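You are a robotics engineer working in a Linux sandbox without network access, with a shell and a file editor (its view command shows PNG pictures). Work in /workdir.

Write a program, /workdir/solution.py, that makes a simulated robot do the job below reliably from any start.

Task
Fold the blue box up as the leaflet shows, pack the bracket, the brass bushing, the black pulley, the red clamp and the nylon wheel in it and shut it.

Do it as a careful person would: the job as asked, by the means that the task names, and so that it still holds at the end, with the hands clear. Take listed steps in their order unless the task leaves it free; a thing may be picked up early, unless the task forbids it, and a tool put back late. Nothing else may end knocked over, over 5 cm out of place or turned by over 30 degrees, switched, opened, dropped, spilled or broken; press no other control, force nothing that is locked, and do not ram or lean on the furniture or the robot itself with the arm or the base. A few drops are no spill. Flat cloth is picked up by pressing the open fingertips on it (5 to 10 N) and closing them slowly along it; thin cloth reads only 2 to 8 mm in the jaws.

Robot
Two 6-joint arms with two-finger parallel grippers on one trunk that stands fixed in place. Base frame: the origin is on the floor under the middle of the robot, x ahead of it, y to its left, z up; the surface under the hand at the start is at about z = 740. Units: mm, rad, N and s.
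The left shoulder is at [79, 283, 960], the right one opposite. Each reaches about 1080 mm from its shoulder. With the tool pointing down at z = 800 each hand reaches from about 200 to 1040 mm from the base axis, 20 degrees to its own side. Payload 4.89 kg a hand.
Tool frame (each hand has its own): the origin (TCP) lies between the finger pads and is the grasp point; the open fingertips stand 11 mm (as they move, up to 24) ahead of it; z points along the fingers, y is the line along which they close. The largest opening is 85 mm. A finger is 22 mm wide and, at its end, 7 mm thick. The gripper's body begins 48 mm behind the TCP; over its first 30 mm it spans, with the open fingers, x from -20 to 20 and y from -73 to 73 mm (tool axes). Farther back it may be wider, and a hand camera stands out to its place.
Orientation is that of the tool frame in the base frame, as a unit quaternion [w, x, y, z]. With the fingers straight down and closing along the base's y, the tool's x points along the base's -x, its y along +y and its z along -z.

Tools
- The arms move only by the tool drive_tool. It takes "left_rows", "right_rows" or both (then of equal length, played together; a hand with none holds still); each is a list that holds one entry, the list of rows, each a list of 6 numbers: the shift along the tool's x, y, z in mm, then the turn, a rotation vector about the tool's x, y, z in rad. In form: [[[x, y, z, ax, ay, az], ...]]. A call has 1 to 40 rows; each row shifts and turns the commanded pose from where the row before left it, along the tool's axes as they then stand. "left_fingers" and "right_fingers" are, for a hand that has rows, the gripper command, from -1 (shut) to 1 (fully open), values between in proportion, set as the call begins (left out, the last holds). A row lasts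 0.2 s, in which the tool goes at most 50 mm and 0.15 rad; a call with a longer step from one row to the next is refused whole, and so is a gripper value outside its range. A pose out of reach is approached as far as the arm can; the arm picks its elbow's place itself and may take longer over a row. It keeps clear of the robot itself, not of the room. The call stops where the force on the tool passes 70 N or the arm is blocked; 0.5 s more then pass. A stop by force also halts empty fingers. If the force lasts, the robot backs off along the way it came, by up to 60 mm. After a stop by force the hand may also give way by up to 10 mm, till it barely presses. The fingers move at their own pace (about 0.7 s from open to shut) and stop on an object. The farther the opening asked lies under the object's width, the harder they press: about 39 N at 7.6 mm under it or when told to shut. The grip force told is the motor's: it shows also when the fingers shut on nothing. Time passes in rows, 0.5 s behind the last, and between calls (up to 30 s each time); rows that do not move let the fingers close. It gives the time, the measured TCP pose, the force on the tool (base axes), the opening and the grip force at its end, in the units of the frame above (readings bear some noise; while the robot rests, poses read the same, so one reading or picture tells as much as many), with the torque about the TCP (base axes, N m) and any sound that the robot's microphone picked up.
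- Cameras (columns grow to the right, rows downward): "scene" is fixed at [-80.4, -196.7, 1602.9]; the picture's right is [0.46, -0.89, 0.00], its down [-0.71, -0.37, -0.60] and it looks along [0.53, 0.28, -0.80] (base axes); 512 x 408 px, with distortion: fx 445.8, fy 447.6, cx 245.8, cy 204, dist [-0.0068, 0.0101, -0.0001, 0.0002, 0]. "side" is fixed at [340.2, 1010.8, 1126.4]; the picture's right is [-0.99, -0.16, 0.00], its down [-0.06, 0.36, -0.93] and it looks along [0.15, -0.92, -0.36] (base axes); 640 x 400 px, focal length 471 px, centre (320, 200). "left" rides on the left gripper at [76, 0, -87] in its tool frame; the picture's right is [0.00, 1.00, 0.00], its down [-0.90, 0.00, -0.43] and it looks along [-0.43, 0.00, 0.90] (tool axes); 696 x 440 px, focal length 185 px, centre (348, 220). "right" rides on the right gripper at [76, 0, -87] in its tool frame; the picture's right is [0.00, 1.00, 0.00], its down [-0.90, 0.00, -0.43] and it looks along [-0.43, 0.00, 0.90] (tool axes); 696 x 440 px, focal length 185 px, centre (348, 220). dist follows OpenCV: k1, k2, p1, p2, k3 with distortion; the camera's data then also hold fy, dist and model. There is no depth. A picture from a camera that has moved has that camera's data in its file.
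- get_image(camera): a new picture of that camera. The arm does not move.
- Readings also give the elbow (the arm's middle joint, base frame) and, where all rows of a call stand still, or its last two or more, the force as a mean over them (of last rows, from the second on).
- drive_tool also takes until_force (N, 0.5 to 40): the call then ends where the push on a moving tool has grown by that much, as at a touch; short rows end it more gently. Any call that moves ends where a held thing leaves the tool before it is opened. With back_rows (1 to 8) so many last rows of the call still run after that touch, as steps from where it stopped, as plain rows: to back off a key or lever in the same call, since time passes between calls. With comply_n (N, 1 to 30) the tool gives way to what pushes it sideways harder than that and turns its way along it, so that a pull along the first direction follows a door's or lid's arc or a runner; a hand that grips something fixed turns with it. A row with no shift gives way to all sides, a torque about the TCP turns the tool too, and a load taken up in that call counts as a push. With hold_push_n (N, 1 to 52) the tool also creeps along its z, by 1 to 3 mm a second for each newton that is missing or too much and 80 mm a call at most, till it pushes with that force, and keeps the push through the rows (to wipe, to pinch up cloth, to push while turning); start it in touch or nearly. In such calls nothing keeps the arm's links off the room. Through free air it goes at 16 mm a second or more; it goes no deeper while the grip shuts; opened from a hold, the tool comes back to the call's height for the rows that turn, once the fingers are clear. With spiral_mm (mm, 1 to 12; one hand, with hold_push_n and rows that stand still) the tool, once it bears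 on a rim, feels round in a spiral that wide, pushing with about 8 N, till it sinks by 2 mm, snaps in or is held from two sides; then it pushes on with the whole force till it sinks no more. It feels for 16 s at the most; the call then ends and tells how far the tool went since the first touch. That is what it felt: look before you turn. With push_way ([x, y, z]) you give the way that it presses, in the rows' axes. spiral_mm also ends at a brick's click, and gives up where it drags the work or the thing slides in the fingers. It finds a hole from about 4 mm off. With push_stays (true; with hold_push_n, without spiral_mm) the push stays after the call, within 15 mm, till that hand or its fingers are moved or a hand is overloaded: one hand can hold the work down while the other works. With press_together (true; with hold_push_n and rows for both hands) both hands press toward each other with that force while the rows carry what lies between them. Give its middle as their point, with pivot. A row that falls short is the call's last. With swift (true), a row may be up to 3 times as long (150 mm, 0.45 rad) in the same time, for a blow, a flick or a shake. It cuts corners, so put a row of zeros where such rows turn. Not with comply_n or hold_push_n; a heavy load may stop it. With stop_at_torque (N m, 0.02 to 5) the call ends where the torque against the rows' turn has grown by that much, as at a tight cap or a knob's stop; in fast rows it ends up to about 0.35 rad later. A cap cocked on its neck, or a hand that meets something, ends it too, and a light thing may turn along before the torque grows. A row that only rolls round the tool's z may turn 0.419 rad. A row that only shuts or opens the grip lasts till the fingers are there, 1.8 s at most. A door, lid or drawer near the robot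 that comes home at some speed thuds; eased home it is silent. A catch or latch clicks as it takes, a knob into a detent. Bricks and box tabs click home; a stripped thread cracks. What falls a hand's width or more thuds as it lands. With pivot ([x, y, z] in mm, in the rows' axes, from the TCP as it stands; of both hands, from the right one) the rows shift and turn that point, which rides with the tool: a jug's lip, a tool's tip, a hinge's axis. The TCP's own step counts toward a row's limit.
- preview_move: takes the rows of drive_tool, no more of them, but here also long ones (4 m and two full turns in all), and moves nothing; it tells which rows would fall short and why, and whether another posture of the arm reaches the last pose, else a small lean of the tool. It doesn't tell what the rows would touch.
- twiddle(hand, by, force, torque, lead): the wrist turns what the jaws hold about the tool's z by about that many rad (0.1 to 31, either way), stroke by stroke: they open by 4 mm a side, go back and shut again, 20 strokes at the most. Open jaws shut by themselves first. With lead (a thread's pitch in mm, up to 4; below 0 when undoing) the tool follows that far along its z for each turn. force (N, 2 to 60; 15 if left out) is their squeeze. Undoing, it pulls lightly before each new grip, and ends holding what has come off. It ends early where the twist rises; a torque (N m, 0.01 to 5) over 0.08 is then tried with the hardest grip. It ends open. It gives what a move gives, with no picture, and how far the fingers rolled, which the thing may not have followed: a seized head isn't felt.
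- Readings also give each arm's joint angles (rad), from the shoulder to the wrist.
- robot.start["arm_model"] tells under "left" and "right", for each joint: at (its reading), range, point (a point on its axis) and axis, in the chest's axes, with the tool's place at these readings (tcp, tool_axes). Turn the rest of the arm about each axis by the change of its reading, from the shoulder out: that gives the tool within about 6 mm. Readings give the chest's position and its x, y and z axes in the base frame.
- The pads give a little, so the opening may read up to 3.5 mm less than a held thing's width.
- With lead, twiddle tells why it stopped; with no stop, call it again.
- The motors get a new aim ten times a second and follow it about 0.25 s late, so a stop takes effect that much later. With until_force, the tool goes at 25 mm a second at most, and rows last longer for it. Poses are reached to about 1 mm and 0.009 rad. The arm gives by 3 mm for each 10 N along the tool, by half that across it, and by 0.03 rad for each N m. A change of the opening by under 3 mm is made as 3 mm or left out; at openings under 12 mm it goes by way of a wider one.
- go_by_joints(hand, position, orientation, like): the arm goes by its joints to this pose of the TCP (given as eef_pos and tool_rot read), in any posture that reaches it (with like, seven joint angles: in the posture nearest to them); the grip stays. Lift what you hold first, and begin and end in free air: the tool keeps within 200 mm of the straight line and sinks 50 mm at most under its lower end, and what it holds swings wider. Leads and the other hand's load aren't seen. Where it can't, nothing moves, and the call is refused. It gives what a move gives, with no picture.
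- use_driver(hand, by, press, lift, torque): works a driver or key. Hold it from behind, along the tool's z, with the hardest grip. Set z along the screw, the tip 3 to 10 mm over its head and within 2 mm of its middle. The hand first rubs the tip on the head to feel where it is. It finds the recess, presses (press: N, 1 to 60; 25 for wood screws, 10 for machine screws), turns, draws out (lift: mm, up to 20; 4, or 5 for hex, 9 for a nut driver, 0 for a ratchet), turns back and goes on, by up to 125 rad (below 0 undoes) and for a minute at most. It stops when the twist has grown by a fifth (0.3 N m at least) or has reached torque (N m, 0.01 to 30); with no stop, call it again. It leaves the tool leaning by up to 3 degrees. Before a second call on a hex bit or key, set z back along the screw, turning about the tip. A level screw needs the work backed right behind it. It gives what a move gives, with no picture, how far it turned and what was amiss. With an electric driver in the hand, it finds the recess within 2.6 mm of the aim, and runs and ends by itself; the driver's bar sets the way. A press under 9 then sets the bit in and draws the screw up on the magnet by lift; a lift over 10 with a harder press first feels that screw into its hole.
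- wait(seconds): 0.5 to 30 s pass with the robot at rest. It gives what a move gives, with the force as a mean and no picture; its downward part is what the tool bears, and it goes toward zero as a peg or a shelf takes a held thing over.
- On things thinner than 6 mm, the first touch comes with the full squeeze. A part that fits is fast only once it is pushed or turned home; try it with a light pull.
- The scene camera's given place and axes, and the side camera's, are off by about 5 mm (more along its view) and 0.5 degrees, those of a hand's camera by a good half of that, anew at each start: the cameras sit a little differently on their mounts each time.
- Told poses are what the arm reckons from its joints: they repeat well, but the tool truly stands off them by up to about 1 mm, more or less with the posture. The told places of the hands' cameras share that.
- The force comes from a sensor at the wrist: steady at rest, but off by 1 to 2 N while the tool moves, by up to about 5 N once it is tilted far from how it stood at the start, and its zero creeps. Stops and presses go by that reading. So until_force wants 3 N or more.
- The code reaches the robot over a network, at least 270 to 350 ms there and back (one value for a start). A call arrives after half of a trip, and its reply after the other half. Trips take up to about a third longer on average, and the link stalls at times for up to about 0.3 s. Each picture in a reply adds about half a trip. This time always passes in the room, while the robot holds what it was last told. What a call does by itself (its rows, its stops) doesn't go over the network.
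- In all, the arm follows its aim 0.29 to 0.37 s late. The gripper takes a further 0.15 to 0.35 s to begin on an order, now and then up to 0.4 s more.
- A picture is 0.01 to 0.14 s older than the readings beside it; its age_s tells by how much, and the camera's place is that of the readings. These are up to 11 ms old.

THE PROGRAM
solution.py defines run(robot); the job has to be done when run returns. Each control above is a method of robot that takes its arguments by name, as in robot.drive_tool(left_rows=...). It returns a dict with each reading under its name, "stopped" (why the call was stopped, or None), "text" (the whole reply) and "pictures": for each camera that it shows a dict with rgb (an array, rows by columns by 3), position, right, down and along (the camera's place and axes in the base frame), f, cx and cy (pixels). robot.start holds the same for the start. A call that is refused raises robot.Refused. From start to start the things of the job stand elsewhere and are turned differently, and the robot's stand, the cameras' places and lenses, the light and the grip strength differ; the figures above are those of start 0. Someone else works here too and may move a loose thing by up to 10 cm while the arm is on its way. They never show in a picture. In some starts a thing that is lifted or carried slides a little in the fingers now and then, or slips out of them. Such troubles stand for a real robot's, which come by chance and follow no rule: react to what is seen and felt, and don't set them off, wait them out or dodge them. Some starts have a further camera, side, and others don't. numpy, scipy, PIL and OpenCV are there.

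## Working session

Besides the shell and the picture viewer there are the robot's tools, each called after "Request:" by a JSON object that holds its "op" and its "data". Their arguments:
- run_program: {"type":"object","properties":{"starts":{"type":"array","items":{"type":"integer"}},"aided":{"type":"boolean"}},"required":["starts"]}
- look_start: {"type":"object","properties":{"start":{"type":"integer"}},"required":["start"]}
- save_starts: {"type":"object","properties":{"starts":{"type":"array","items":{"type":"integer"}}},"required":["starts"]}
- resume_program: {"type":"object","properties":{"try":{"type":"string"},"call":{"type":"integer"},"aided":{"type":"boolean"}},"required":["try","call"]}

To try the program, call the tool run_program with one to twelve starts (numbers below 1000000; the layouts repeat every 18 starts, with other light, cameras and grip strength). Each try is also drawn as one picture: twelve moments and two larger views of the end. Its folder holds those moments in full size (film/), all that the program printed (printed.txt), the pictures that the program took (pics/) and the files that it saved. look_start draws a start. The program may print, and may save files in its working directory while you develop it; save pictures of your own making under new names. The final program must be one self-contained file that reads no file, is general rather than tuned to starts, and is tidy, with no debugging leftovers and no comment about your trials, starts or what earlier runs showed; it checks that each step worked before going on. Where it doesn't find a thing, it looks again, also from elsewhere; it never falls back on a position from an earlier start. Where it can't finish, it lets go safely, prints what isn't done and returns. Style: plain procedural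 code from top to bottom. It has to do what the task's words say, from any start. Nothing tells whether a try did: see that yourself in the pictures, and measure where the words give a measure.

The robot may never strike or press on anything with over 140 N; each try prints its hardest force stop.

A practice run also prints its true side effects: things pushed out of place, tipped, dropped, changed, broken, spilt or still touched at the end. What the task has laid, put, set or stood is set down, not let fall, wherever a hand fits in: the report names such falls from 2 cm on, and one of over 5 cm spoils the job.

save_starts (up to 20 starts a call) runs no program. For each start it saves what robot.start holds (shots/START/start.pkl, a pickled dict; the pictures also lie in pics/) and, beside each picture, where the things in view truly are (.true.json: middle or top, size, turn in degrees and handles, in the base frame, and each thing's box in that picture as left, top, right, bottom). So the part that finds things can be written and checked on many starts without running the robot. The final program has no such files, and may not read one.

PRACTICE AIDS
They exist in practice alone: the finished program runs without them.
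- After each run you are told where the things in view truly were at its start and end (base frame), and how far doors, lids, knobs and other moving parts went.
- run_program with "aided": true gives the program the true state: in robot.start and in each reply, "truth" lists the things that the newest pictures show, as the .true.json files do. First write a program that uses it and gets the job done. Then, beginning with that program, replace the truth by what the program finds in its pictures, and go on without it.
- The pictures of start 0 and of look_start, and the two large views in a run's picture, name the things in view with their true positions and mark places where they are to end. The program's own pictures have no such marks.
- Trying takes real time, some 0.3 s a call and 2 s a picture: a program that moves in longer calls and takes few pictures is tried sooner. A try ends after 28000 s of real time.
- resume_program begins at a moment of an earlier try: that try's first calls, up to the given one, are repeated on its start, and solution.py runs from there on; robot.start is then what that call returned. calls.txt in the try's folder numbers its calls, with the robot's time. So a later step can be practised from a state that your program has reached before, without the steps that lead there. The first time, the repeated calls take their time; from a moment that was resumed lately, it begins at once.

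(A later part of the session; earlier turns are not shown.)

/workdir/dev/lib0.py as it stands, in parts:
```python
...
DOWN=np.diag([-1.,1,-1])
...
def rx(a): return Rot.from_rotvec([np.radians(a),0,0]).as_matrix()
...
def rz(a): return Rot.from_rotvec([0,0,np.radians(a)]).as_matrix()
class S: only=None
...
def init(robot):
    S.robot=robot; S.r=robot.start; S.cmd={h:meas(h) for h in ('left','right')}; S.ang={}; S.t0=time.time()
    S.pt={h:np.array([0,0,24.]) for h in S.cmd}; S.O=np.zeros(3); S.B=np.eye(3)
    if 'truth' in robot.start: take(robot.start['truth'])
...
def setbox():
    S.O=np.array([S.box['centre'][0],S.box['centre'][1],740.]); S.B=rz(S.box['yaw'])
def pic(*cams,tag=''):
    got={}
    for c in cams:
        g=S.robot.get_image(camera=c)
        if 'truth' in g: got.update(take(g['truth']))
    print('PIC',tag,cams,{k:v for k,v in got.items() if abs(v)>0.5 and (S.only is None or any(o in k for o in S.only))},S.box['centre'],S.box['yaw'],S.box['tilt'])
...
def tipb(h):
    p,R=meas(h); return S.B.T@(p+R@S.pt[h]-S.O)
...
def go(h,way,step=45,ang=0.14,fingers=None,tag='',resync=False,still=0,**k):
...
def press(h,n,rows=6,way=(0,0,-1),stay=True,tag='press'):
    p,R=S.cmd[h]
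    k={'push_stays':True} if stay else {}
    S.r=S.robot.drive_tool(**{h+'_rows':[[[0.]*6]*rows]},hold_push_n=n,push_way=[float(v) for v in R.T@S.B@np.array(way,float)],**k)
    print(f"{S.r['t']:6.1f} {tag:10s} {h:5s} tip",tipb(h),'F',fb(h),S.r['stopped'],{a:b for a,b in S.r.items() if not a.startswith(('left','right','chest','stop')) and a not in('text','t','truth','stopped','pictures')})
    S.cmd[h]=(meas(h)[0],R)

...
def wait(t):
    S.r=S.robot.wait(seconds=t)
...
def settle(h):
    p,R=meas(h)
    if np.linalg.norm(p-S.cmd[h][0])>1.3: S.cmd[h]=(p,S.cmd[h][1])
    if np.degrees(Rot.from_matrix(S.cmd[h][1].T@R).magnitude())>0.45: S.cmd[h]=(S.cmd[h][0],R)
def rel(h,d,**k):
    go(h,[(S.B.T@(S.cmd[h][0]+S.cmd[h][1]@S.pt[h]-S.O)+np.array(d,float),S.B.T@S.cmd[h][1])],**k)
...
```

```bash
cd /workdir && cat $(ls -d runs/* | tail -1)/printed.txt | cut -c1-200
```

```text
PIC  ('right',) {'wall top': 88.7, 'lid flap': 99.4, 'inner wall': 90.5, 'front wall': 89.4, 'lid': 89.0, 'right lid wing': 103.2, 'left lid wing': 89.6, 'left side': 90.0, 'right side': 89.1} [484.0,
{'name': 'blue box', 'centre': [484.0, 52.0, 741.0], 'size': [183.0, 173.0, 3.0], 'yaw': 1.0, 'tilt': 0, 'foot_top_z': [740.0, 743.0]}
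 634.5 press      left  tip [ -2.2 -59.3  45.9] F [0.3 0.7 0.5] None {}
PIC  ('right',) {'lid flap': 99.4, 'lid': 92.0, 'right lid wing': 103.2, 'left lid wing': 89.6, 'left side': 90.0, 'right side': 89.5} [484.0, 52.0, 741.0] 1.0 0
 637.2 press      left  tip [ -2.1 -59.4  45.4] F [-1.1  1.7  6.7] None {}
PIC  ('right',) {'lid flap': 99.6, 'lid': 92.0, 'right lid wing': 103.2, 'left lid wing': 89.6, 'left side': 90.0, 'right side': 89.5} [484.0, 52.0, 741.0] 1.0 0
 639.9 press      left  tip [ -2.2 -59.3  45.1] F [-3.1  3.2 15.7] None {}
PIC  ('right',) {'lid flap': 100.0, 'lid': 92.0, 'right lid wing': 103.2, 'left lid wing': 89.6, 'left side': 90.0, 'right side': 89.5} [484.0, 52.0, 741.0] 1.0 0
 653.0            left  tip [ -2.4 -59.   46.6] err [-0.3  0.3 -6.5] rot [-0.2  0.2 -0. ] F [0.1 0.5 0.1] w 0.0  
PIC  ('right',) {'lid flap': 99.4, 'lid': 91.9, 'left lid wing': 89.6, 'right lid wing': 103.2, 'left side': 90.0, 'right side': 89.6} [484.0, 52.0, 741.0] 1.0 0
 655.2            left  tip [ -2.5 -58.9  54.2] err [-0.4  0.4 -6.9] rot [-0.2  0.2 -0. ] F [ 0.4  0.9 -0.4] w 0.0  
PIC  ('right',) {'lid flap': 99.4, 'lid': 89.4, 'left lid wing': 89.6, 'right lid wing': 103.2, 'left side': 90.0, 'right side': 89.6} [484.0, 52.0, 741.0] 1.0 0
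 657.4            left  tip [ -2.5 -59.   64.5] err [-0.4  0.3 -6.6] rot [-0.2  0.2 -0. ] F [ 0.9  0.9 -0.4] w 0.0  
PIC  ('right',) {'lid flap': 99.4, 'lid': 87.5, 'right lid wing': 103.2, 'left lid wing': 89.6, 'left side': 90.0, 'right side': 89.5} [484.0, 52.0, 741.0] 1.0 0
 660.2            left  tip [ -2.  -59.3  84.4] err [ 0.1 -0.  -6.7] rot [-0.2  0.2 -0. ] F [ 0.7  0.2 -0.3] w 0.0  
PIC  ('right',) {'lid flap': 99.4, 'lid': 81.9, 'right lid wing': 103.2, 'left lid wing': 89.6, 'left side': 90.0, 'right side': 89.5} [484.0, 52.0, 741.0] 1.0 0
 663.6            left  tip [ -2.  -59.2 124.2] err [ 0.1  0.1 -6.9] rot [-0.2  0.2 -0. ] F [ 0.6  0.4 -0.1] w 0.0  
PIC  ('right',) {'lid flap': 99.4, 'lid': 69.1, 'right lid wing': 103.2, 'left lid wing': 89.6, 'left side': 90.0, 'right side': 89.5} [484.0, 52.0, 741.0] 1.0 0
PIC  ('right',) {'lid flap': 99.3, 'lid': 69.1, 'right lid wing': 103.2, 'left lid wing': 89.6, 'left side': 90.0, 'right side': 89.5} [484.0, 52.0, 741.0] 1.0 0
```

```bash
cd /workdir && cat > dev/e25.py <<'EOF'
def run(robot):
    init(robot); pic('right'); setbox(); print(S.box)
    S.only=('back wall','lid')
    RH=rx(45)@rz(90)@DOWN
    S.pt['right']=np.array([11.,0,24])
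    go('right',[([60,-80,110],RH),([92,-35,110],RH),([92,-35,57],RH)],fingers=-1)
    press('right',8)
    h='left'; S.pt[h]=np.array([0,0,0.])
    def Q(b,d=0,a=40.6):
        R=rx(a+b-90)@DOWN
        return (np.array([0,86.5,1.4])+rx(a)@np.array([0,212.5,0])-(40+d)*R[:,2], R)
    go(h,[([-20,280,250],rx(20)@DOWN),Q(99,50)],fingers=-0.2); pic(h)
    go(h,[Q(99)])
    go(h,[Q(99)],fingers=-1,still=3)
    go(h,[Q(90),Q(80),Q(70),Q(65)],still=2); pic(h); wait(3)
    go(h,[Q(75),Q(85)],still=2)
    go(h,[Q(85)],fingers=-0.3,still=3)
    go(h,[Q(85,60)]); pic(h)
    R=rz(-90)@DOWN
    S.pt[h]=np.array([11.,0,24])
    go(h,[([0,300,230],R)],fingers=-1); pic(h)
    def A(a): return ([0,86.5+214*np.cos(np.radians(a)),214*np.sin(np.radians(a))-25],R)
    def B(f,s=138):
        f=np.radians(f); return ([0,86.5-s*np.sin(f)+1.4*np.cos(f),50.9+s*np.cos(f)+1.4*np.sin(f)],R)
    go(h,[([0,300,90],R)]+[A(a) for a in range(35,91,5)],still=1)
    go(h,[B(f) for f in range(0,41,10)],still=1); pic(h,'right')
    rel('right',(0,-90,30)); settle('right')
    S.pt['right']=np.array([-11.,0,24])
    RG=rx(55)@rz(90)@DOWN
    go('right',[([0,-125,80],RG)])
    go(h,[B(50),B(60),B(66)],still=1,until_force=10); pic(h,'right')
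    go('right',[([0,-72,76],RG)],step=10,still=1); pic('right')
    go(h,[B(72),B(77)],step=5,still=1,until_force=10); pic('right')
    go('right',[([0,-125,80],RG)],step=15); pic('right')
    S.pt['right']=np.array([0,0,0.])
    go('right',[([0,-200,90],rx(45)@rz(-90)@DOWN)],fingers=1); pic('right')
    for f in (83,90):
        go(h,[B(f)],step=5,still=1,until_force=12); pic('right')
        if S.r['stopped']: return
    for n in (8,14):
        press(h,n,rows=8,stay=False); pic('right')
    for d in (12,10,30):
        rel(h,(0,0,d),step=5,still=2); pic('right')
    wait(10); pic('right')
EOF
cat dev/lib0.py dev/e25.py > solution.py
```

```text
(no output)
```

Request:
{"op": "resume_program", "data": {"try": "028_start1", "call": 252, "aided": true}}

```text
start 1: the program ran to its end; ended at 674 s after 49 calls; force stops 0; side effects: parts box lid is still touched; picture: runs/031_start1/film.png
truly, at the start (base frame, mm): blue box middle [433.0, 171.0, 741.0], turned 1.0 degrees; bracket middle [318.0, -206.0, 749.0], turned 0.0 degrees; blue box inside top [433.0, 172.0, 743.0], turned 1.0 degrees; brass bushing middle [360.0, -72.0, 750.0], turned 18.0 degrees; black pulley middle [378.0, -138.0, 749.0], turned 129.0 degrees; red clamp middle [445.0, -87.0, 749.0], turned -112.0 degrees; nylon wheel middle [485.0, -194.0, 750.0], turned 177.0 degrees; box leaflet middle [723.0, 253.0, 873.0], turned -78.0 degrees; blue box right side middle [549.0, 173.0, 741.0], turned to 0.0 degrees (shut 90.0, open 0.0); blue box right front ear middle [551.0, 60.0, 741.0], turned to -0.0 degrees (shut 90.0, open 0.0); blue box front wall middle [435.0, 59.0, 741.0], turned to -0.0 degrees (shut 90.0, open 0.0); blue box right back ear middle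 [547.0, 283.0, 741.0], turned to 0.0 degrees (shut 90.0, open 0.0); blue box wall top middle [435.0, 32.0, 741.0], turned to -0.0 degrees (shut 90.0, open 0.0); blue box inner wall middle [436.0, 4.0, 741.0], turned to 0.0 degrees (shut 90.0, open 0.0); green work shirt middle [535.0, -544.0, 781.0], its own corners (two of the hem, then the upper outer ends) [[399.0, -500.0, 742.0], [535.0, -526.0, 741.0], [449.0, -620.0, 743.0], [465.0, -465.0, 741.0]], the middle of its top edge [674.0, -553.0, 749.0], 13% lying open; blue box back wall middle [431.0, 282.0, 741.0], turned to -0.0 degrees (shut 90.0, open 0.0)
truly, at the end (base frame, mm): blue box middle [484.0, 46.0, 741.0], turned -3.0 degrees; bracket middle [486.0, 82.0, 752.0], turned -3.0 degrees; brass bushing middle [431.0, 85.0, 753.0], turned 21.0 degrees; black pulley middle [448.0, 22.0, 752.0], turned 127.0 degrees; nylon wheel middle [518.0, 19.0, 753.0], turned 174.0 degrees; blue box lid flap middle [481.0, -24.0, 810.0], turned to 99.4 degrees (shut 90.0, open 0.0); blue box wall top middle [480.0, -37.0, 791.0], turned to 88.7 degrees (shut 90.0, open 0.0); blue box lid middle [485.0, 57.0, 810.0], turned to 79.7 degrees (shut 90.0, open 0.0); blue box inner wall middle [480.0, -33.0, 767.0], turned to 90.5 degrees (shut 90.0, open 0.0); blue box front wall middle [480.0, -41.0, 766.0], turned to 89.4 degrees (shut 90.0, open 0.0); blue box right lid wing middle [567.0, 45.0, 793.0], turned to 103.2 degrees (shut 90.0, open 0.0); blue box left lid wing middle [397.0, 53.0, 793.0], turned to 89.6 degrees (shut 90.0, open 0.0); blue box right side middle [576.0, 42.0, 766.0], turned to 89.5 degrees (shut 90.0, open 0.0); blue box left side middle [393.0, 51.0, 766.0], turned to 90.0 degrees (shut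 90.0, open 0.0); blue box back wall middle [489.0, 134.0, 766.0], turned to 86.2 degrees (shut 90.0, open 0.0); blue box right back ear middle [552.0, 126.0, 766.0], turned to 89.5 degrees (shut 90.0, open 0.0)
truly, parts that move: blue box right side turns from 90 (shut) to 0 (open) degrees: 0 at the start, 0 to 89.5 on the way, 89.5 at the end; blue box right front ear turns from 90 (shut) to 0 (open) degrees: -0 at the start, -0 to 89.6 on the way, 89.6 at the end; blue box front wall turns from 90 (shut) to 0 (open) degrees: -0 at the start, -0 to 89.4 on the way, 89.4 at the end; blue box right back ear turns from 90 (shut) to 0 (open) degrees: 0 at the start, 0 to 91.4 on the way, 89.5 at the end; blue box wall top turns from 90 (shut) to 0 (open) degrees: -0 at the start, -0 to 88.7 on the way, 88.7 at the end; blue box inner wall turns from 90 (shut) to 0 (open) degrees: 0 at the start, 0 to 90.5 on the way, 90.5 at the end; blue box back wall turns from 90 (shut) to 0 (open) degrees: -0 at the start, -0 to 86.2 on the way, 86.2 at the end; blue box left side turns from 90 (shut) to 0 (open) degrees: 90.1 at the start, 90 to 90.1 on the way, 90 at the end
left lid wing': 89.6} [484.0, 46.0, 741.0] -3.0 0
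 635.1            left  tip [ -1.  -47.1  85.5] err [-1.   0.6  2.2] rot [-0.1  0.1  0.1] F [-0.2  3.   4.6] w 0.0  
PIC  ('right',) {'lid flap': 145.5, 'lid': 76.4, 'right lid wing': 103.2, 'left lid wing': 89.6} [484.0, 46.0, 741.0] -3.0 0
 637.3            right tip [  -0.  -125.2   79.8] err [-0.  -0.2 -0.1] rot [-0.1  0.3  0.1] F [-2.  -1.9 -2.1] w 0.0  
PIC  ('right',) {'lid flap': 99.5, 'lid': 77.0, 'right lid wing': 103.2, 'left lid wing': 89.6} [484.0, 46.0, 741.0] -3.0 0
 643.4            right tip [  -0.  -200.8   90.4] err [-0.  -0.8  0.4] rot [ 0.1 -0.4  0.2] F [-1.5 -1.3 -1.9] w 85.2  
PIC  ('right',) {'lid flap': 99.5, 'lid': 77.0, 'right lid wing': 103.2, 'left lid wing': 89.6} [484.0, 46.0, 741.0] -3.0 0
 645.7            left  tip [ -1.  -50.6  70.2] err [-1.1 -0.3  1.1] rot [-0.2 -0.   0.1] F [0.6 0.7 0.4] w 0.0  
PIC  ('right',) {'lid flap': 99.5, 'lid': 82.4, 'right lid wing': 103.2, 'left lid wing': 89.6} [484.0, 46.0, 741.0] -3.0 0
 648.1            left  tip [ -1.6 -51.6  53.3] err [-1.7 -0.1  1. ] rot [-0.2 -0.   0.1] F [1.1 0.4 0.5] w 0.0  
PIC  ('right',) {'lid flap': 99.4, 'lid': 88.8, 'right lid wing': 103.2, 'left lid wing': 89.6} [484.0, 46.0, 741.0] -3.0 0
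 651.2 press      left  tip [ -1.6 -51.5  45.5] F [-1.2  0.8  8.6] None {}
PIC  ('right',) {'lid flap': 99.6, 'lid': 92.0, 'right lid wing': 103.2, 'left lid wing': 89.6} [484.0, 46.0, 741.0] -3.0 0
 654.3 press      left  tip [ -1.5 -51.4  45.4] F [-2.6  1.6 13.6] None {}
PIC  ('right',) {'lid flap': 100.1, 'lid': 92.0, 'right lid wing': 103.2, 'left lid wing': 89.6} [484.0, 46.0, 741.0] -3.0 0
 656.8            left  tip [ -1.5 -51.5  51. ] err [ 0.1  0.1 -6.3] rot [0.2 0.  0.1] F [ 0.6  0.4 -0.2] w 0.0  
PIC  ('right',) {'lid flap': 99.4, 'lid': 90.1, 'right lid wing': 103.2, 'left lid wing': 89.6} [484.0, 46.0, 741.0] -3.0 0
 659.0            left  tip [ -1.6 -51.7  61.1] err [ 0.1 -0.1 -6.2] rot [ 0.2 -0.1  0.1] F [ 0.6  0.5 -0.8] w 0.0  
PIC  ('right',) {'lid flap': 99.4, 'lid': 87.5, 'right lid wing': 103.2, 'left lid wing': 89.6} [484.0, 46.0, 741.0] -3.0 0
 662.1            left  tip [ -1.2 -51.9  90.7] err [ 0.5 -0.3 -6.6] rot [ 0.2 -0.1  0.1] F [ 0.6  0.6 -0.4] w 0.0  
PIC  ('right',) {'lid flap': 99.4, 'lid': 79.7, 'right lid wing': 103.2, 'left lid wing': 89.6} [484.0, 46.0, 741.0] -3.0 0
PIC  ('right',) {'lid flap': 99.4, 'lid': 79.7, 'right lid wing': 103.2, 'left lid wing': 89.6} [484.0, 46.0, 741.0] -3.0 0
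```

```bash
cd /workdir && cat $(ls -d runs/* | tail -1)/printed.txt | cut -c1-180
```

```text
PIC  ('right',) {'wall top': 88.7, 'right side': 89.1, 'inner wall': 90.4, 'front wall': 89.4, 'right back ear': 91.2, 'left side': 90.1, 'lid flap': 99.6, 'back wall': 40.6, 'left
{'name': 'blue box', 'centre': [483.0, 55.0, 741.0], 'size': [183.0, 173.0, 3.0], 'yaw': 1.0, 'tilt': 0, 'foot_top_z': [740.0, 743.0]}
 586.5            right tip [ 92.1 -35.7  57.4] err [ 0.1 -0.5  0.5] rot [0.  0.4 0.1] F [-1.6 -1.9 -1.5] w 0.0  
 588.7 press      right tip [ 92.1 -35.2  49.8] F [-3.1 -2.2  8.9] None {}
 592.3            left  tip [ -1.3 179.5 198.5] err [-1.3  0.2  0.5] rot [ 0.1 -0.3  0.1] F [-3.3  2.9 -1.9] w 34.0  
PIC  ('left',) {'lid flap': 99.6, 'right lid wing': 103.3, 'left lid wing': 89.6} [483.0, 55.0, 741.0] 1.0 0
 594.1            left  tip [ -1.4 217.8 166.1] err [-1.4  0.4  0.5] rot [ 0.1 -0.1  0.1] F [-3.2  2.1 -1.9] w 34.0  
 596.7            left  tip [ -1.4 217.3 165.9] err [-1.4 -0.1  0.3] rot [ 0.5 -0.2  0.2] F [-3.2 -0.3 -2. ] w 2.8  
 599.4            left  tip [ -0.7 236.9 178.6] err [-0.7 -0.1  0.4] rot [-0.  -0.1  0.3] F [-0.8 -1.6 -3. ] w 2.8  
PIC  ('left',) {'lid flap': 65.0, 'lid': -0.6, 'right lid wing': 103.3, 'left lid wing': 89.6} [483.0, 55.0, 741.0] 1.0 0
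 605.9            left  tip [ -0.6 224.2 173.6] err [-0.6 -0.3  1.4] rot [ 0.3 -0.3  0.2] F [-3.2  0.8 -2.3] w 2.8  
 608.5            left  tip [ -1.4 224.9 173.3] err [-1.4  0.3  1.1] rot [ 0.1  0.1 -0.1] F [-2.6  2.  -1.2] w 30.0  
 609.8            left  tip [ -1.3 190.  221.6] err [-1.3  0.3  0.6] rot [ 0.1 -0.  -0.1] F [-2.3  2.3 -1.7] w 30.0  
PIC  ('left',) {'lid flap': 84.7, 'lid': -0.6, 'left lid wing': 89.6, 'right lid wing': 103.3} [483.0, 56.0, 741.0] 1.0 0
 613.9            left  tip [ -1.  299.8 231. ] err [-1.1 -0.1  1. ] rot [-0.2 -0.2  0.2] F [ 0.6  0.1 -0.3] w 0.0  
PIC  ('left',) {'lid flap': 84.7, 'back wall': 41.1, 'lid': -0.6} [483.0, 56.0, 741.0] 1.0 0
 618.7            left  tip [ -1.4  86.9 189.8] err [-1.5  0.4  0.8] rot [-0.2 -0.   0.1] F [ 0.7  1.2 -0.3] w 0.0  
 620.9            left  tip [ -1.6  -0.9 158.6] err [-1.7  0.3  1.1] rot [-0.2 -0.   0.1] F [0.6 1.1 0.1] w 0.0  
PIC  ('left', 'right') {'lid flap': 84.7, 'right lid wing': 103.3, 'lid': 45.1, 'left lid wing': 89.6} [483.0, 55.0, 741.0] 1.0 0
 623.5            right tip [  91.7 -125.3   76. ] err [-0.5 -0.  -3.8] rot [0.1 0.2 0.3] F [-2.1 -1.7 -1.8] w 0.0  
 625.3            right tip [   0.2 -124.9   80.8] err [0.2 0.1 0.9] rot [-0.1  0.3  0.1] F [-1.8 -2.6 -1.7] w 0.0  
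 628.9            left  tip [ -1.1 -39.3 109.6] err [-1.2 -0.3  1.3] rot [-0.2 -0.   0.1] F [0.8 1.4 0.3] w 0.0  
PIC  ('left', 'right') {'lid flap': 84.7, 'lid': 66.9, 'right lid wing': 103.2, 'left lid wing': 89.6} [484.0, 46.0, 741.0] -3.0 0
 632.2            right tip [ -0.1 -72.2  76.3] err [-0.1 -0.1  0.4] rot [-0.1  0.3  0.1] F [-2.4 -3.3 -1.6] w 0.0  
PIC  ('right',) {'lid flap': 116.2, 'lid': 66.9, 'right lid wing': 103.2, 'left lid wing': 89.6} [484.0, 46.0, 741.0] -3.0 0
 635.1            left  tip [ -1.  -47.1  85.5] err [-1.   0.6  2.2] rot [-0.1  0.1  0.1] F [-0.2  3.   4.6] w 0.0  
PIC  ('right',) {'lid flap': 145.5, 'lid': 76.4, 'right lid wing': 103.2, 'left lid wing': 89.6} [484.0, 46.0, 741.0] -3.0 0
 637.3            right tip [  -0.  -125.2   79.8] err [-0.  -0.2 -0.1] rot [-0.1  0.3  0.1] F [-2.  -1.9 -2.1] w 0.0  
PIC  ('right',) {'lid flap': 99.5, 'lid': 77.0, 'right lid wing': 103.2, 'left lid wing': 89.6} [484.0, 46.0, 741.0] -3.0 0
 643.4            right tip [  -0.  -200.8   90.4] err [-0.  -0.8  0.4] rot [ 0.1 -0.4  0.2] F [-1.5 -1.3 -1.9] w 85.2  
PIC  ('right',) {'lid flap': 99.5, 'lid': 77.0, 'right lid wing': 103.2, 'left lid wing': 89.6} [484.0, 46.0, 741.0] -3.0 0
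 645.7            left  tip [ -1.  -50.6  70.2] err [-1.1 -0.3  1.1] rot [-0.2 -0.   0.1] F [0.6 0.7 0.4] w 0.0  
PIC  ('right',) {'lid flap': 99.5, 'lid': 82.4, 'right lid wing': 103.2, 'left lid wing': 89.6} [484.0, 46.0, 741.0] -3.0 0
 648.1            left  tip [ -1.6 -51.6  53.3] err [-1.7 -0.1  1. ] rot [-0.2 -0.   0.1] F [1.1 0.4 0.5] w 0.0  
PIC  ('right',) {'lid flap': 99.4, 'lid': 88.8, 'right lid wing': 103.2, 'left lid wing': 89.6} [484.0, 46.0, 741.0] -3.0 0
 651.2 press      left  tip [ -1.6 -51.5  45.5] F [-1.2  0.8  8.6] None {}
PIC  ('right',) {'lid flap': 99.6, 'lid': 92.0, 'right lid wing': 103.2, 'left lid wing': 89.6} [484.0, 46.0, 741.0] -3.0 0
 654.3 press      left  tip [ -1.5 -51.4  45.4] F [-2.6  1.6 13.6] None {}
PIC  ('right',) {'lid flap': 100.1, 'lid': 92.0, 'right lid wing': 103.2, 'left lid wing': 89.6} [484.0, 46.0, 741.0] -3.0 0
 656.8            left  tip [ -1.5 -51.5  51. ] err [ 0.1  0.1 -6.3] rot [0.2 0.  0.1] F [ 0.6  0.4 -0.2] w 0.0  
PIC  ('right',) {'lid flap': 99.4, 'lid': 90.1, 'right lid wing': 103.2, 'left lid wing': 89.6} [484.0, 46.0, 741.0] -3.0 0
 659.0            left  tip [ -1.6 -51.7  61.1] err [ 0.1 -0.1 -6.2] rot [ 0.2 -0.1  0.1] F [ 0.6  0.5 -0.8] w 0.0  
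PIC  ('right',) {'lid flap': 99.4, 'lid': 87.5, 'right lid wing': 103.2, 'left lid wing': 89.6} [484.0, 46.0, 741.0] -3.0 0
 662.1            left  tip [ -1.2 -51.9  90.7] err [ 0.5 -0.3 -6.6] rot [ 0.2 -0.1  0.1] F [ 0.6  0.6 -0.4] w 0.0  
PIC  ('right',) {'lid flap': 99.4, 'lid': 79.7, 'right lid wing': 103.2, 'left lid wing': 89.6} [484.0, 46.0, 741.0] -3.0 0
PIC  ('right',) {'lid flap': 99.4, 'lid': 79.7, 'right lid wing': 103.2, 'left lid wing': 89.6} [484.0, 46.0, 741.0] -3.0 0
```

```bash
cd /workdir && grep -n " 628\.9" runs/031_start1/calls.txt; cat > dev/e26.py <<'EOF'
def run(robot):
    init(robot); pic('right'); setbox(); print(S.box)
    S.only=('back wall','lid')
    h='left'
    R=rz(-90)@DOWN
    S.pt[h]=np.array([11.,0,24])
    t=tipb(h); s=np.hypot(t[1]-86.5,t[2]-50.9); print(t,s)
    def B(f):
        f=np.radians(f); return ([t[0],86.5-s*np.sin(f)+1.4*np.cos(f),50.9+s*np.cos(f)+1.4*np.sin(f)],R)
    S.pt['right']=np.array([-11.,0,24])
    RG=rx(28)@rz(90)@DOWN
    def G(f,b,d=24):
        f,g=np.radians(f),np.radians(180-f-b)
        return ([0,86.5-163*np.sin(f)-d*np.sin(g)-1.4*np.cos(g),50.9+163*np.cos(f)-d*np.cos(g)+1.4*np.sin(g)],RG)
    go('right',[([0,-110,90],RG)]); pic('right')
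    go('right',[G(67,100)],step=10,still=1); pic('right')
    for f in (69,71,73,75,77):
        go(h,[B(f)],step=5,still=1); go('right',[G(f,100)],step=5,still=1); pic('right')
    go('right',[([0,-125,80],RG)],step=15); pic('right')
    for f in (83,90):
        go(h,[B(f)],step=5,still=1,until_force=12); pic('right')
        if S.r['stopped']: return
    for n in (8,14):
        press(h,n,rows=8,stay=False); pic('right')
    for d in (12,10,30):
        rel(h,(0,0,d),step=5,still=2); pic('right')
    wait(10); pic('right')
EOF
cat dev/lib0.py dev/e26.py > solution.py
```

```text
275:275 628.9 s drive_tool
```

Request:
{"op": "resume_program", "data": {"try": "031_start1", "call": 275, "aided": true}}

```text
start 1: the program ran to its end; ended at 684 s after 38 calls; force stops 0; side effects: parts box lid is still touched; picture: runs/032_start1/film.png
truly, at the start (base frame, mm): blue box middle [433.0, 171.0, 741.0], turned 1.0 degrees; bracket middle [318.0, -206.0, 749.0], turned 0.0 degrees; blue box inside top [433.0, 172.0, 743.0], turned 1.0 degrees; brass bushing middle [360.0, -72.0, 750.0], turned 18.0 degrees; black pulley middle [378.0, -138.0, 749.0], turned 129.0 degrees; red clamp middle [445.0, -87.0, 749.0], turned -112.0 degrees; nylon wheel middle [485.0, -194.0, 750.0], turned 177.0 degrees; box leaflet middle [723.0, 253.0, 873.0], turned -78.0 degrees; blue box right side middle [549.0, 173.0, 741.0], turned to 0.0 degrees (shut 90.0, open 0.0); blue box right front ear middle [551.0, 60.0, 741.0], turned to -0.0 degrees (shut 90.0, open 0.0); blue box front wall middle [435.0, 59.0, 741.0], turned to -0.0 degrees (shut 90.0, open 0.0); blue box right back ear middle [547.0, 283.0, 741.0], turned to 0.0 degrees (shut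 90.0, open 0.0); blue box wall top middle [435.0, 32.0, 741.0], turned to -0.0 degrees (shut 90.0, open 0.0); blue box inner wall middle [436.0, 4.0, 741.0], turned to 0.0 degrees (shut 90.0, open 0.0); green work shirt middle [535.0, -544.0, 781.0], its own corners (two of the hem, then the upper outer ends) [[399.0, -500.0, 742.0], [535.0, -526.0, 741.0], [449.0, -620.0, 743.0], [465.0, -465.0, 741.0]], the middle of its top edge [674.0, -553.0, 749.0], 13% lying open; blue box back wall middle [431.0, 282.0, 741.0], turned to -0.0 degrees (shut 90.0, open 0.0)
truly, at the end (base frame, mm): blue box middle [484.0, 47.0, 741.0], turned -3.0 degrees; bracket middle [486.0, 83.0, 752.0], turned -3.0 degrees; blue box inside top [484.0, 48.0, 743.0], turned -3.0 degrees; brass bushing middle [431.0, 86.0, 753.0], turned 21.0 degrees; black pulley middle [448.0, 22.0, 752.0], turned 127.0 degrees; red clamp middle [540.0, 80.0, 752.0], turned 178.0 degrees; nylon wheel middle [518.0, 19.0, 753.0], turned 174.0 degrees; blue box lid flap middle [481.0, -23.0, 810.0], turned to 98.5 degrees (shut 90.0, open 0.0); blue box wall top middle [480.0, -37.0, 791.0], turned to 88.7 degrees (shut 90.0, open 0.0); blue box lid middle [485.0, 57.0, 810.0], turned to 79.7 degrees (shut 90.0, open 0.0); blue box inner wall middle [480.0, -33.0, 767.0], turned to 90.5 degrees (shut 90.0, open 0.0); blue box front wall middle [480.0, -40.0, 766.0], turned to 89.4 degrees (shut 90.0, open 0.0); blue box right lid wing middle [567.0, 46.0, 793.0], turned to 103.2 degrees (shut 90.0, open 0.0); blue box left lid wing middle [397.0, 54.0, 793.0], turned to 89.6 degrees (shut 90.0, open 0.0); blue box left side middle [393.0, 51.0, 766.0], turned to 90.0 degrees (shut 90.0, open 0.0); blue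 box right side middle [576.0, 42.0, 766.0], turned to 89.5 degrees (shut 90.0, open 0.0)
truly, parts that move: blue box right side turns from 90 (shut) to 0 (open) degrees: 0 at the start, 0 to 89.5 on the way, 89.5 at the end; blue box right front ear turns from 90 (shut) to 0 (open) degrees: -0 at the start, -0 to -0 on the way, -0 at the end; blue box front wall turns from 90 (shut) to 0 (open) degrees: -0 at the start, -0 to 89.4 on the way, 89.4 at the end; blue box right back ear turns from 90 (shut) to 0 (open) degrees: 0 at the start, 0 to 91.4 on the way, 91.4 at the end; blue box wall top turns from 90 (shut) to 0 (open) degrees: -0 at the start, -0 to 88.7 on the way, 88.7 at the end; blue box inner wall turns from 90 (shut) to 0 (open) degrees: 0 at the start, 0 to 90.5 on the way, 90.5 at the end; blue box back wall turns from 90 (shut) to 0 (open) degrees: -0 at the start, -0 to 41.1 on the way, 41.1 at the end; blue box left side turns from 90 (shut) to 0 (open) degrees: 90.1 at the start, 90 to 90.1 on the way, 90 at the end
.5 -2.2 -0.1] rot [ 0.4 -1.6 -0.1] F [-3.4 -8.9 -3.2] w 0.0  
PIC  ('right',) {'lid flap': 97.8, 'lid': 76.0, 'right lid wing': 103.2, 'left lid wing': 89.6} [484.0, 47.0, 741.0] -3.0 0
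 649.6            left  tip [  1.6 -39.   83.8] err [1.9 2.  2.5] rot [ 0.4 -1.8 -0.3] F [2.7 9.9 6.2] w 0.0  
 651.2            right tip [ -0.  -76.4  64.2] err [-0.2 -1.9 -0.1] rot [ 0.4 -1.7  0. ] F [-3.7 -9.8 -1.5] w 0.0  
PIC  ('right',) {'lid flap': 97.8, 'lid': 77.9, 'right lid wing': 103.2, 'left lid wing': 89.6} [484.0, 47.0, 741.0] -3.0 0
 653.5            right tip [  -0.4 -125.2   79.8] err [-0.4 -0.2 -0.3] rot [ 0.2 -0.3  0. ] F [-1.4 -0.7 -1.6] w 0.0  
PIC  ('right',) {'lid flap': 97.8, 'lid': 78.1, 'right lid wing': 103.2, 'left lid wing': 89.6} [484.0, 47.0, 741.0] -3.0 0
 655.8            left  tip [  0.1 -42.6  68.6] err [0.2 0.2 0.4] rot [ 0.3 -0.  -0.1] F [0.3 0.5 0.4] w 0.0  
PIC  ('right',) {'lid flap': 97.8, 'lid': 83.1, 'right lid wing': 103.2, 'left lid wing': 89.6} [484.0, 47.0, 741.0] -3.0 0
 658.2            left  tip [ -0.4 -43.5  52.3] err [-0.3  0.5  0. ] rot [ 0.2 -0.  -0.1] F [0.5 1.  0. ] w 0.0  
PIC  ('right',) {'lid flap': 97.8, 'lid': 89.3, 'right lid wing': 103.2, 'left lid wing': 89.6} [484.0, 47.0, 741.0] -3.0 0
 661.2 press      left  tip [ -0.8 -43.7  45.7] F [-0.7  0.8  7.4] None {}
PIC  ('right',) {'lid flap': 98.0, 'lid': 91.9, 'right lid wing': 103.2, 'left lid wing': 89.6} [484.0, 47.0, 741.0] -3.0 0
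 664.3 press      left  tip [ -0.7 -43.8  45.5] F [-2.2  1.8 13.5] None {}
PIC  ('right',) {'lid flap': 98.4, 'lid': 91.9, 'right lid wing': 103.2, 'left lid wing': 89.6} [484.0, 47.0, 741.0] -3.0 0
 666.9            left  tip [ -0.6 -43.5  51.4] err [ 0.1  0.3 -6.1] rot [ 0.2  0.3 -0.1] F [ 0.2  0.8 -1.1] w 0.0  
PIC  ('right',) {'lid flap': 98.5, 'lid': 89.9, 'right lid wing': 103.2, 'left lid wing': 89.6} [484.0, 47.0, 741.0] -3.0 0
 669.1            left  tip [ -0.5 -43.5  61.1] err [ 0.2  0.3 -6.3] rot [ 0.1  0.2 -0.1] F [ 0.9  0.4 -0.5] w 0.0  
PIC  ('right',) {'lid flap': 98.5, 'lid': 87.5, 'right lid wing': 103.2, 'left lid wing': 89.6} [484.0, 47.0, 741.0] -3.0 0
 672.1            left  tip [  0.2 -43.3  90.9] err [ 0.9  0.4 -6.6] rot [ 0.2  0.3 -0.1] F [ 0.5  0.3 -0.6] w 0.0  
PIC  ('right',) {'lid flap': 98.5, 'lid': 79.7, 'right lid wing': 103.2, 'left lid wing': 89.6} [484.0, 47.0, 741.0] -3.0 0
PIC  ('right',) {'lid flap': 98.5, 'lid': 79.7, 'right lid wing': 103.2, 'left lid wing': 89.6} [484.0, 47.0, 741.0] -3.0 0
```

```bash
cd /workdir && cat $(ls -d runs/* | tail -1)/printed.txt | cut -c1-130 | grep -v "right tip"
```

```text
PIC  ('right',) {'lid flap': 84.7, 'wall top': 88.7, 'lid': 66.9, 'front wall': 89.4, 'inner wall': 90.5, 'right lid wing': 103.2,
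{'name': 'blue box', 'centre': [484.0, 46.0, 741.0], 'size': [183.0, 173.0, 3.0], 'yaw': -3.0, 'tilt': 0, 'foot_top_z': [740.0, 74
[ -0.  -30.1 109.3] 130.44720960277985
PIC  ('right',) {'lid flap': 84.7, 'lid': 66.9, 'right lid wing': 103.2, 'left lid wing': 89.6} [484.0, 46.0, 741.0] -3.0 0
PIC  ('right',) {'lid flap': 96.5, 'lid': 66.9, 'right lid wing': 103.2, 'left lid wing': 89.6} [484.0, 46.0, 741.0] -3.0 0
 635.9            left  tip [  1.5 -34.4 103.6] err [1.7 1.2 5. ] rot [ 0.4 -2.  -0.2] F [ 2.7  8.  10.5] w 0.0  
PIC  ('right',) {'lid flap': 97.9, 'lid': 70.2, 'right lid wing': 103.2, 'left lid wing': 89.6} [484.0, 46.0, 741.0] -3.0 0
 639.3            left  tip [  1.7 -35.7  98.6] err [1.9 1.5 4.3] rot [ 0.4 -2.  -0.3] F [ 2.3  8.  10.4] w 0.0  
PIC  ('right',) {'lid flap': 97.9, 'lid': 72.1, 'right lid wing': 103.2, 'left lid wing': 89.6} [484.0, 47.0, 741.0] -3.0 0
 642.7            left  tip [  1.6 -36.8  93.8] err [1.9 1.9 3.7] rot [ 0.5 -1.9 -0.3] F [2.2 9.2 8.1] w 0.0  
PIC  ('right',) {'lid flap': 97.8, 'lid': 74.0, 'right lid wing': 103.2, 'left lid wing': 89.6} [484.0, 47.0, 741.0] -3.0 0
 646.2            left  tip [  1.6 -38.3  89. ] err [1.9 1.7 3.3] rot [ 0.5 -1.9 -0.2] F [1.8 9.2 7.1] w 0.0  
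PIC  ('right',) {'lid flap': 97.8, 'lid': 76.0, 'right lid wing': 103.2, 'left lid wing': 89.6} [484.0, 47.0, 741.0] -3.0 0
 649.6            left  tip [  1.6 -39.   83.8] err [1.9 2.  2.5] rot [ 0.4 -1.8 -0.3] F [2.7 9.9 6.2] w 0.0  
PIC  ('right',) {'lid flap': 97.8, 'lid': 77.9, 'right lid wing': 103.2, 'left lid wing': 89.6} [484.0, 47.0, 741.0] -3.0 0
PIC  ('right',) {'lid flap': 97.8, 'lid': 78.1, 'right lid wing': 103.2, 'left lid wing': 89.6} [484.0, 47.0, 741.0] -3.0 0
 655.8            left  tip [  0.1 -42.6  68.6] err [0.2 0.2 0.4] rot [ 0.3 -0.  -0.1] F [0.3 0.5 0.4] w 0.0  
PIC  ('right',) {'lid flap': 97.8, 'lid': 83.1, 'right lid wing': 103.2, 'left lid wing': 89.6} [484.0, 47.0, 741.0] -3.0 0
 658.2            left  tip [ -0.4 -43.5  52.3] err [-0.3  0.5  0. ] rot [ 0.2 -0.  -0.1] F [0.5 1.  0. ] w 0.0  
PIC  ('right',) {'lid flap': 97.8, 'lid': 89.3, 'right lid wing': 103.2, 'left lid wing': 89.6} [484.0, 47.0, 741.0] -3.0 0
 661.2 press      left  tip [ -0.8 -43.7  45.7] F [-0.7  0.8  7.4] None {}
PIC  ('right',) {'lid flap': 98.0, 'lid': 91.9, 'right lid wing': 103.2, 'left lid wing': 89.6} [484.0, 47.0, 741.0] -3.0 0
 664.3 press      left  tip [ -0.7 -43.8  45.5] F [-2.2  1.8 13.5] None {}
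PIC  ('right',) {'lid flap': 98.4, 'lid': 91.9, 'right lid wing': 103.2, 'left lid wing': 89.6} [484.0, 47.0, 741.0] -3.0 0
 666.9            left  tip [ -0.6 -43.5  51.4] err [ 0.1  0.3 -6.1] rot [ 0.2  0.3 -0.1] F [ 0.2  0.8 -1.1] w 0.0  
PIC  ('right',) {'lid flap': 98.5, 'lid': 89.9, 'right lid wing': 103.2, 'left lid wing': 89.6} [484.0, 47.0, 741.0] -3.0 0
 669.1            left  tip [ -0.5 -43.5  61.1] err [ 0.2  0.3 -6.3] rot [ 0.1  0.2 -0.1] F [ 0.9  0.4 -0.5] w 0.0  
PIC  ('right',) {'lid flap': 98.5, 'lid': 87.5, 'right lid wing': 103.2, 'left lid wing': 89.6} [484.0, 47.0, 741.0] -3.0 0
 672.1            left  tip [  0.2 -43.3  90.9] err [ 0.9  0.4 -6.6] rot [ 0.2  0.3 -0.1] F [ 0.5  0.3 -0.6] w 0.0  
PIC  ('right',) {'lid flap': 98.5, 'lid': 79.7, 'right lid wing': 103.2, 'left lid wing': 89.6} [484.0, 47.0, 741.0] -3.0 0
PIC  ('right',) {'lid flap': 98.5, 'lid': 79.7, 'right lid wing': 103.2, 'left lid wing': 89.6} [484.0, 47.0, 741.0] -3.0 0
```

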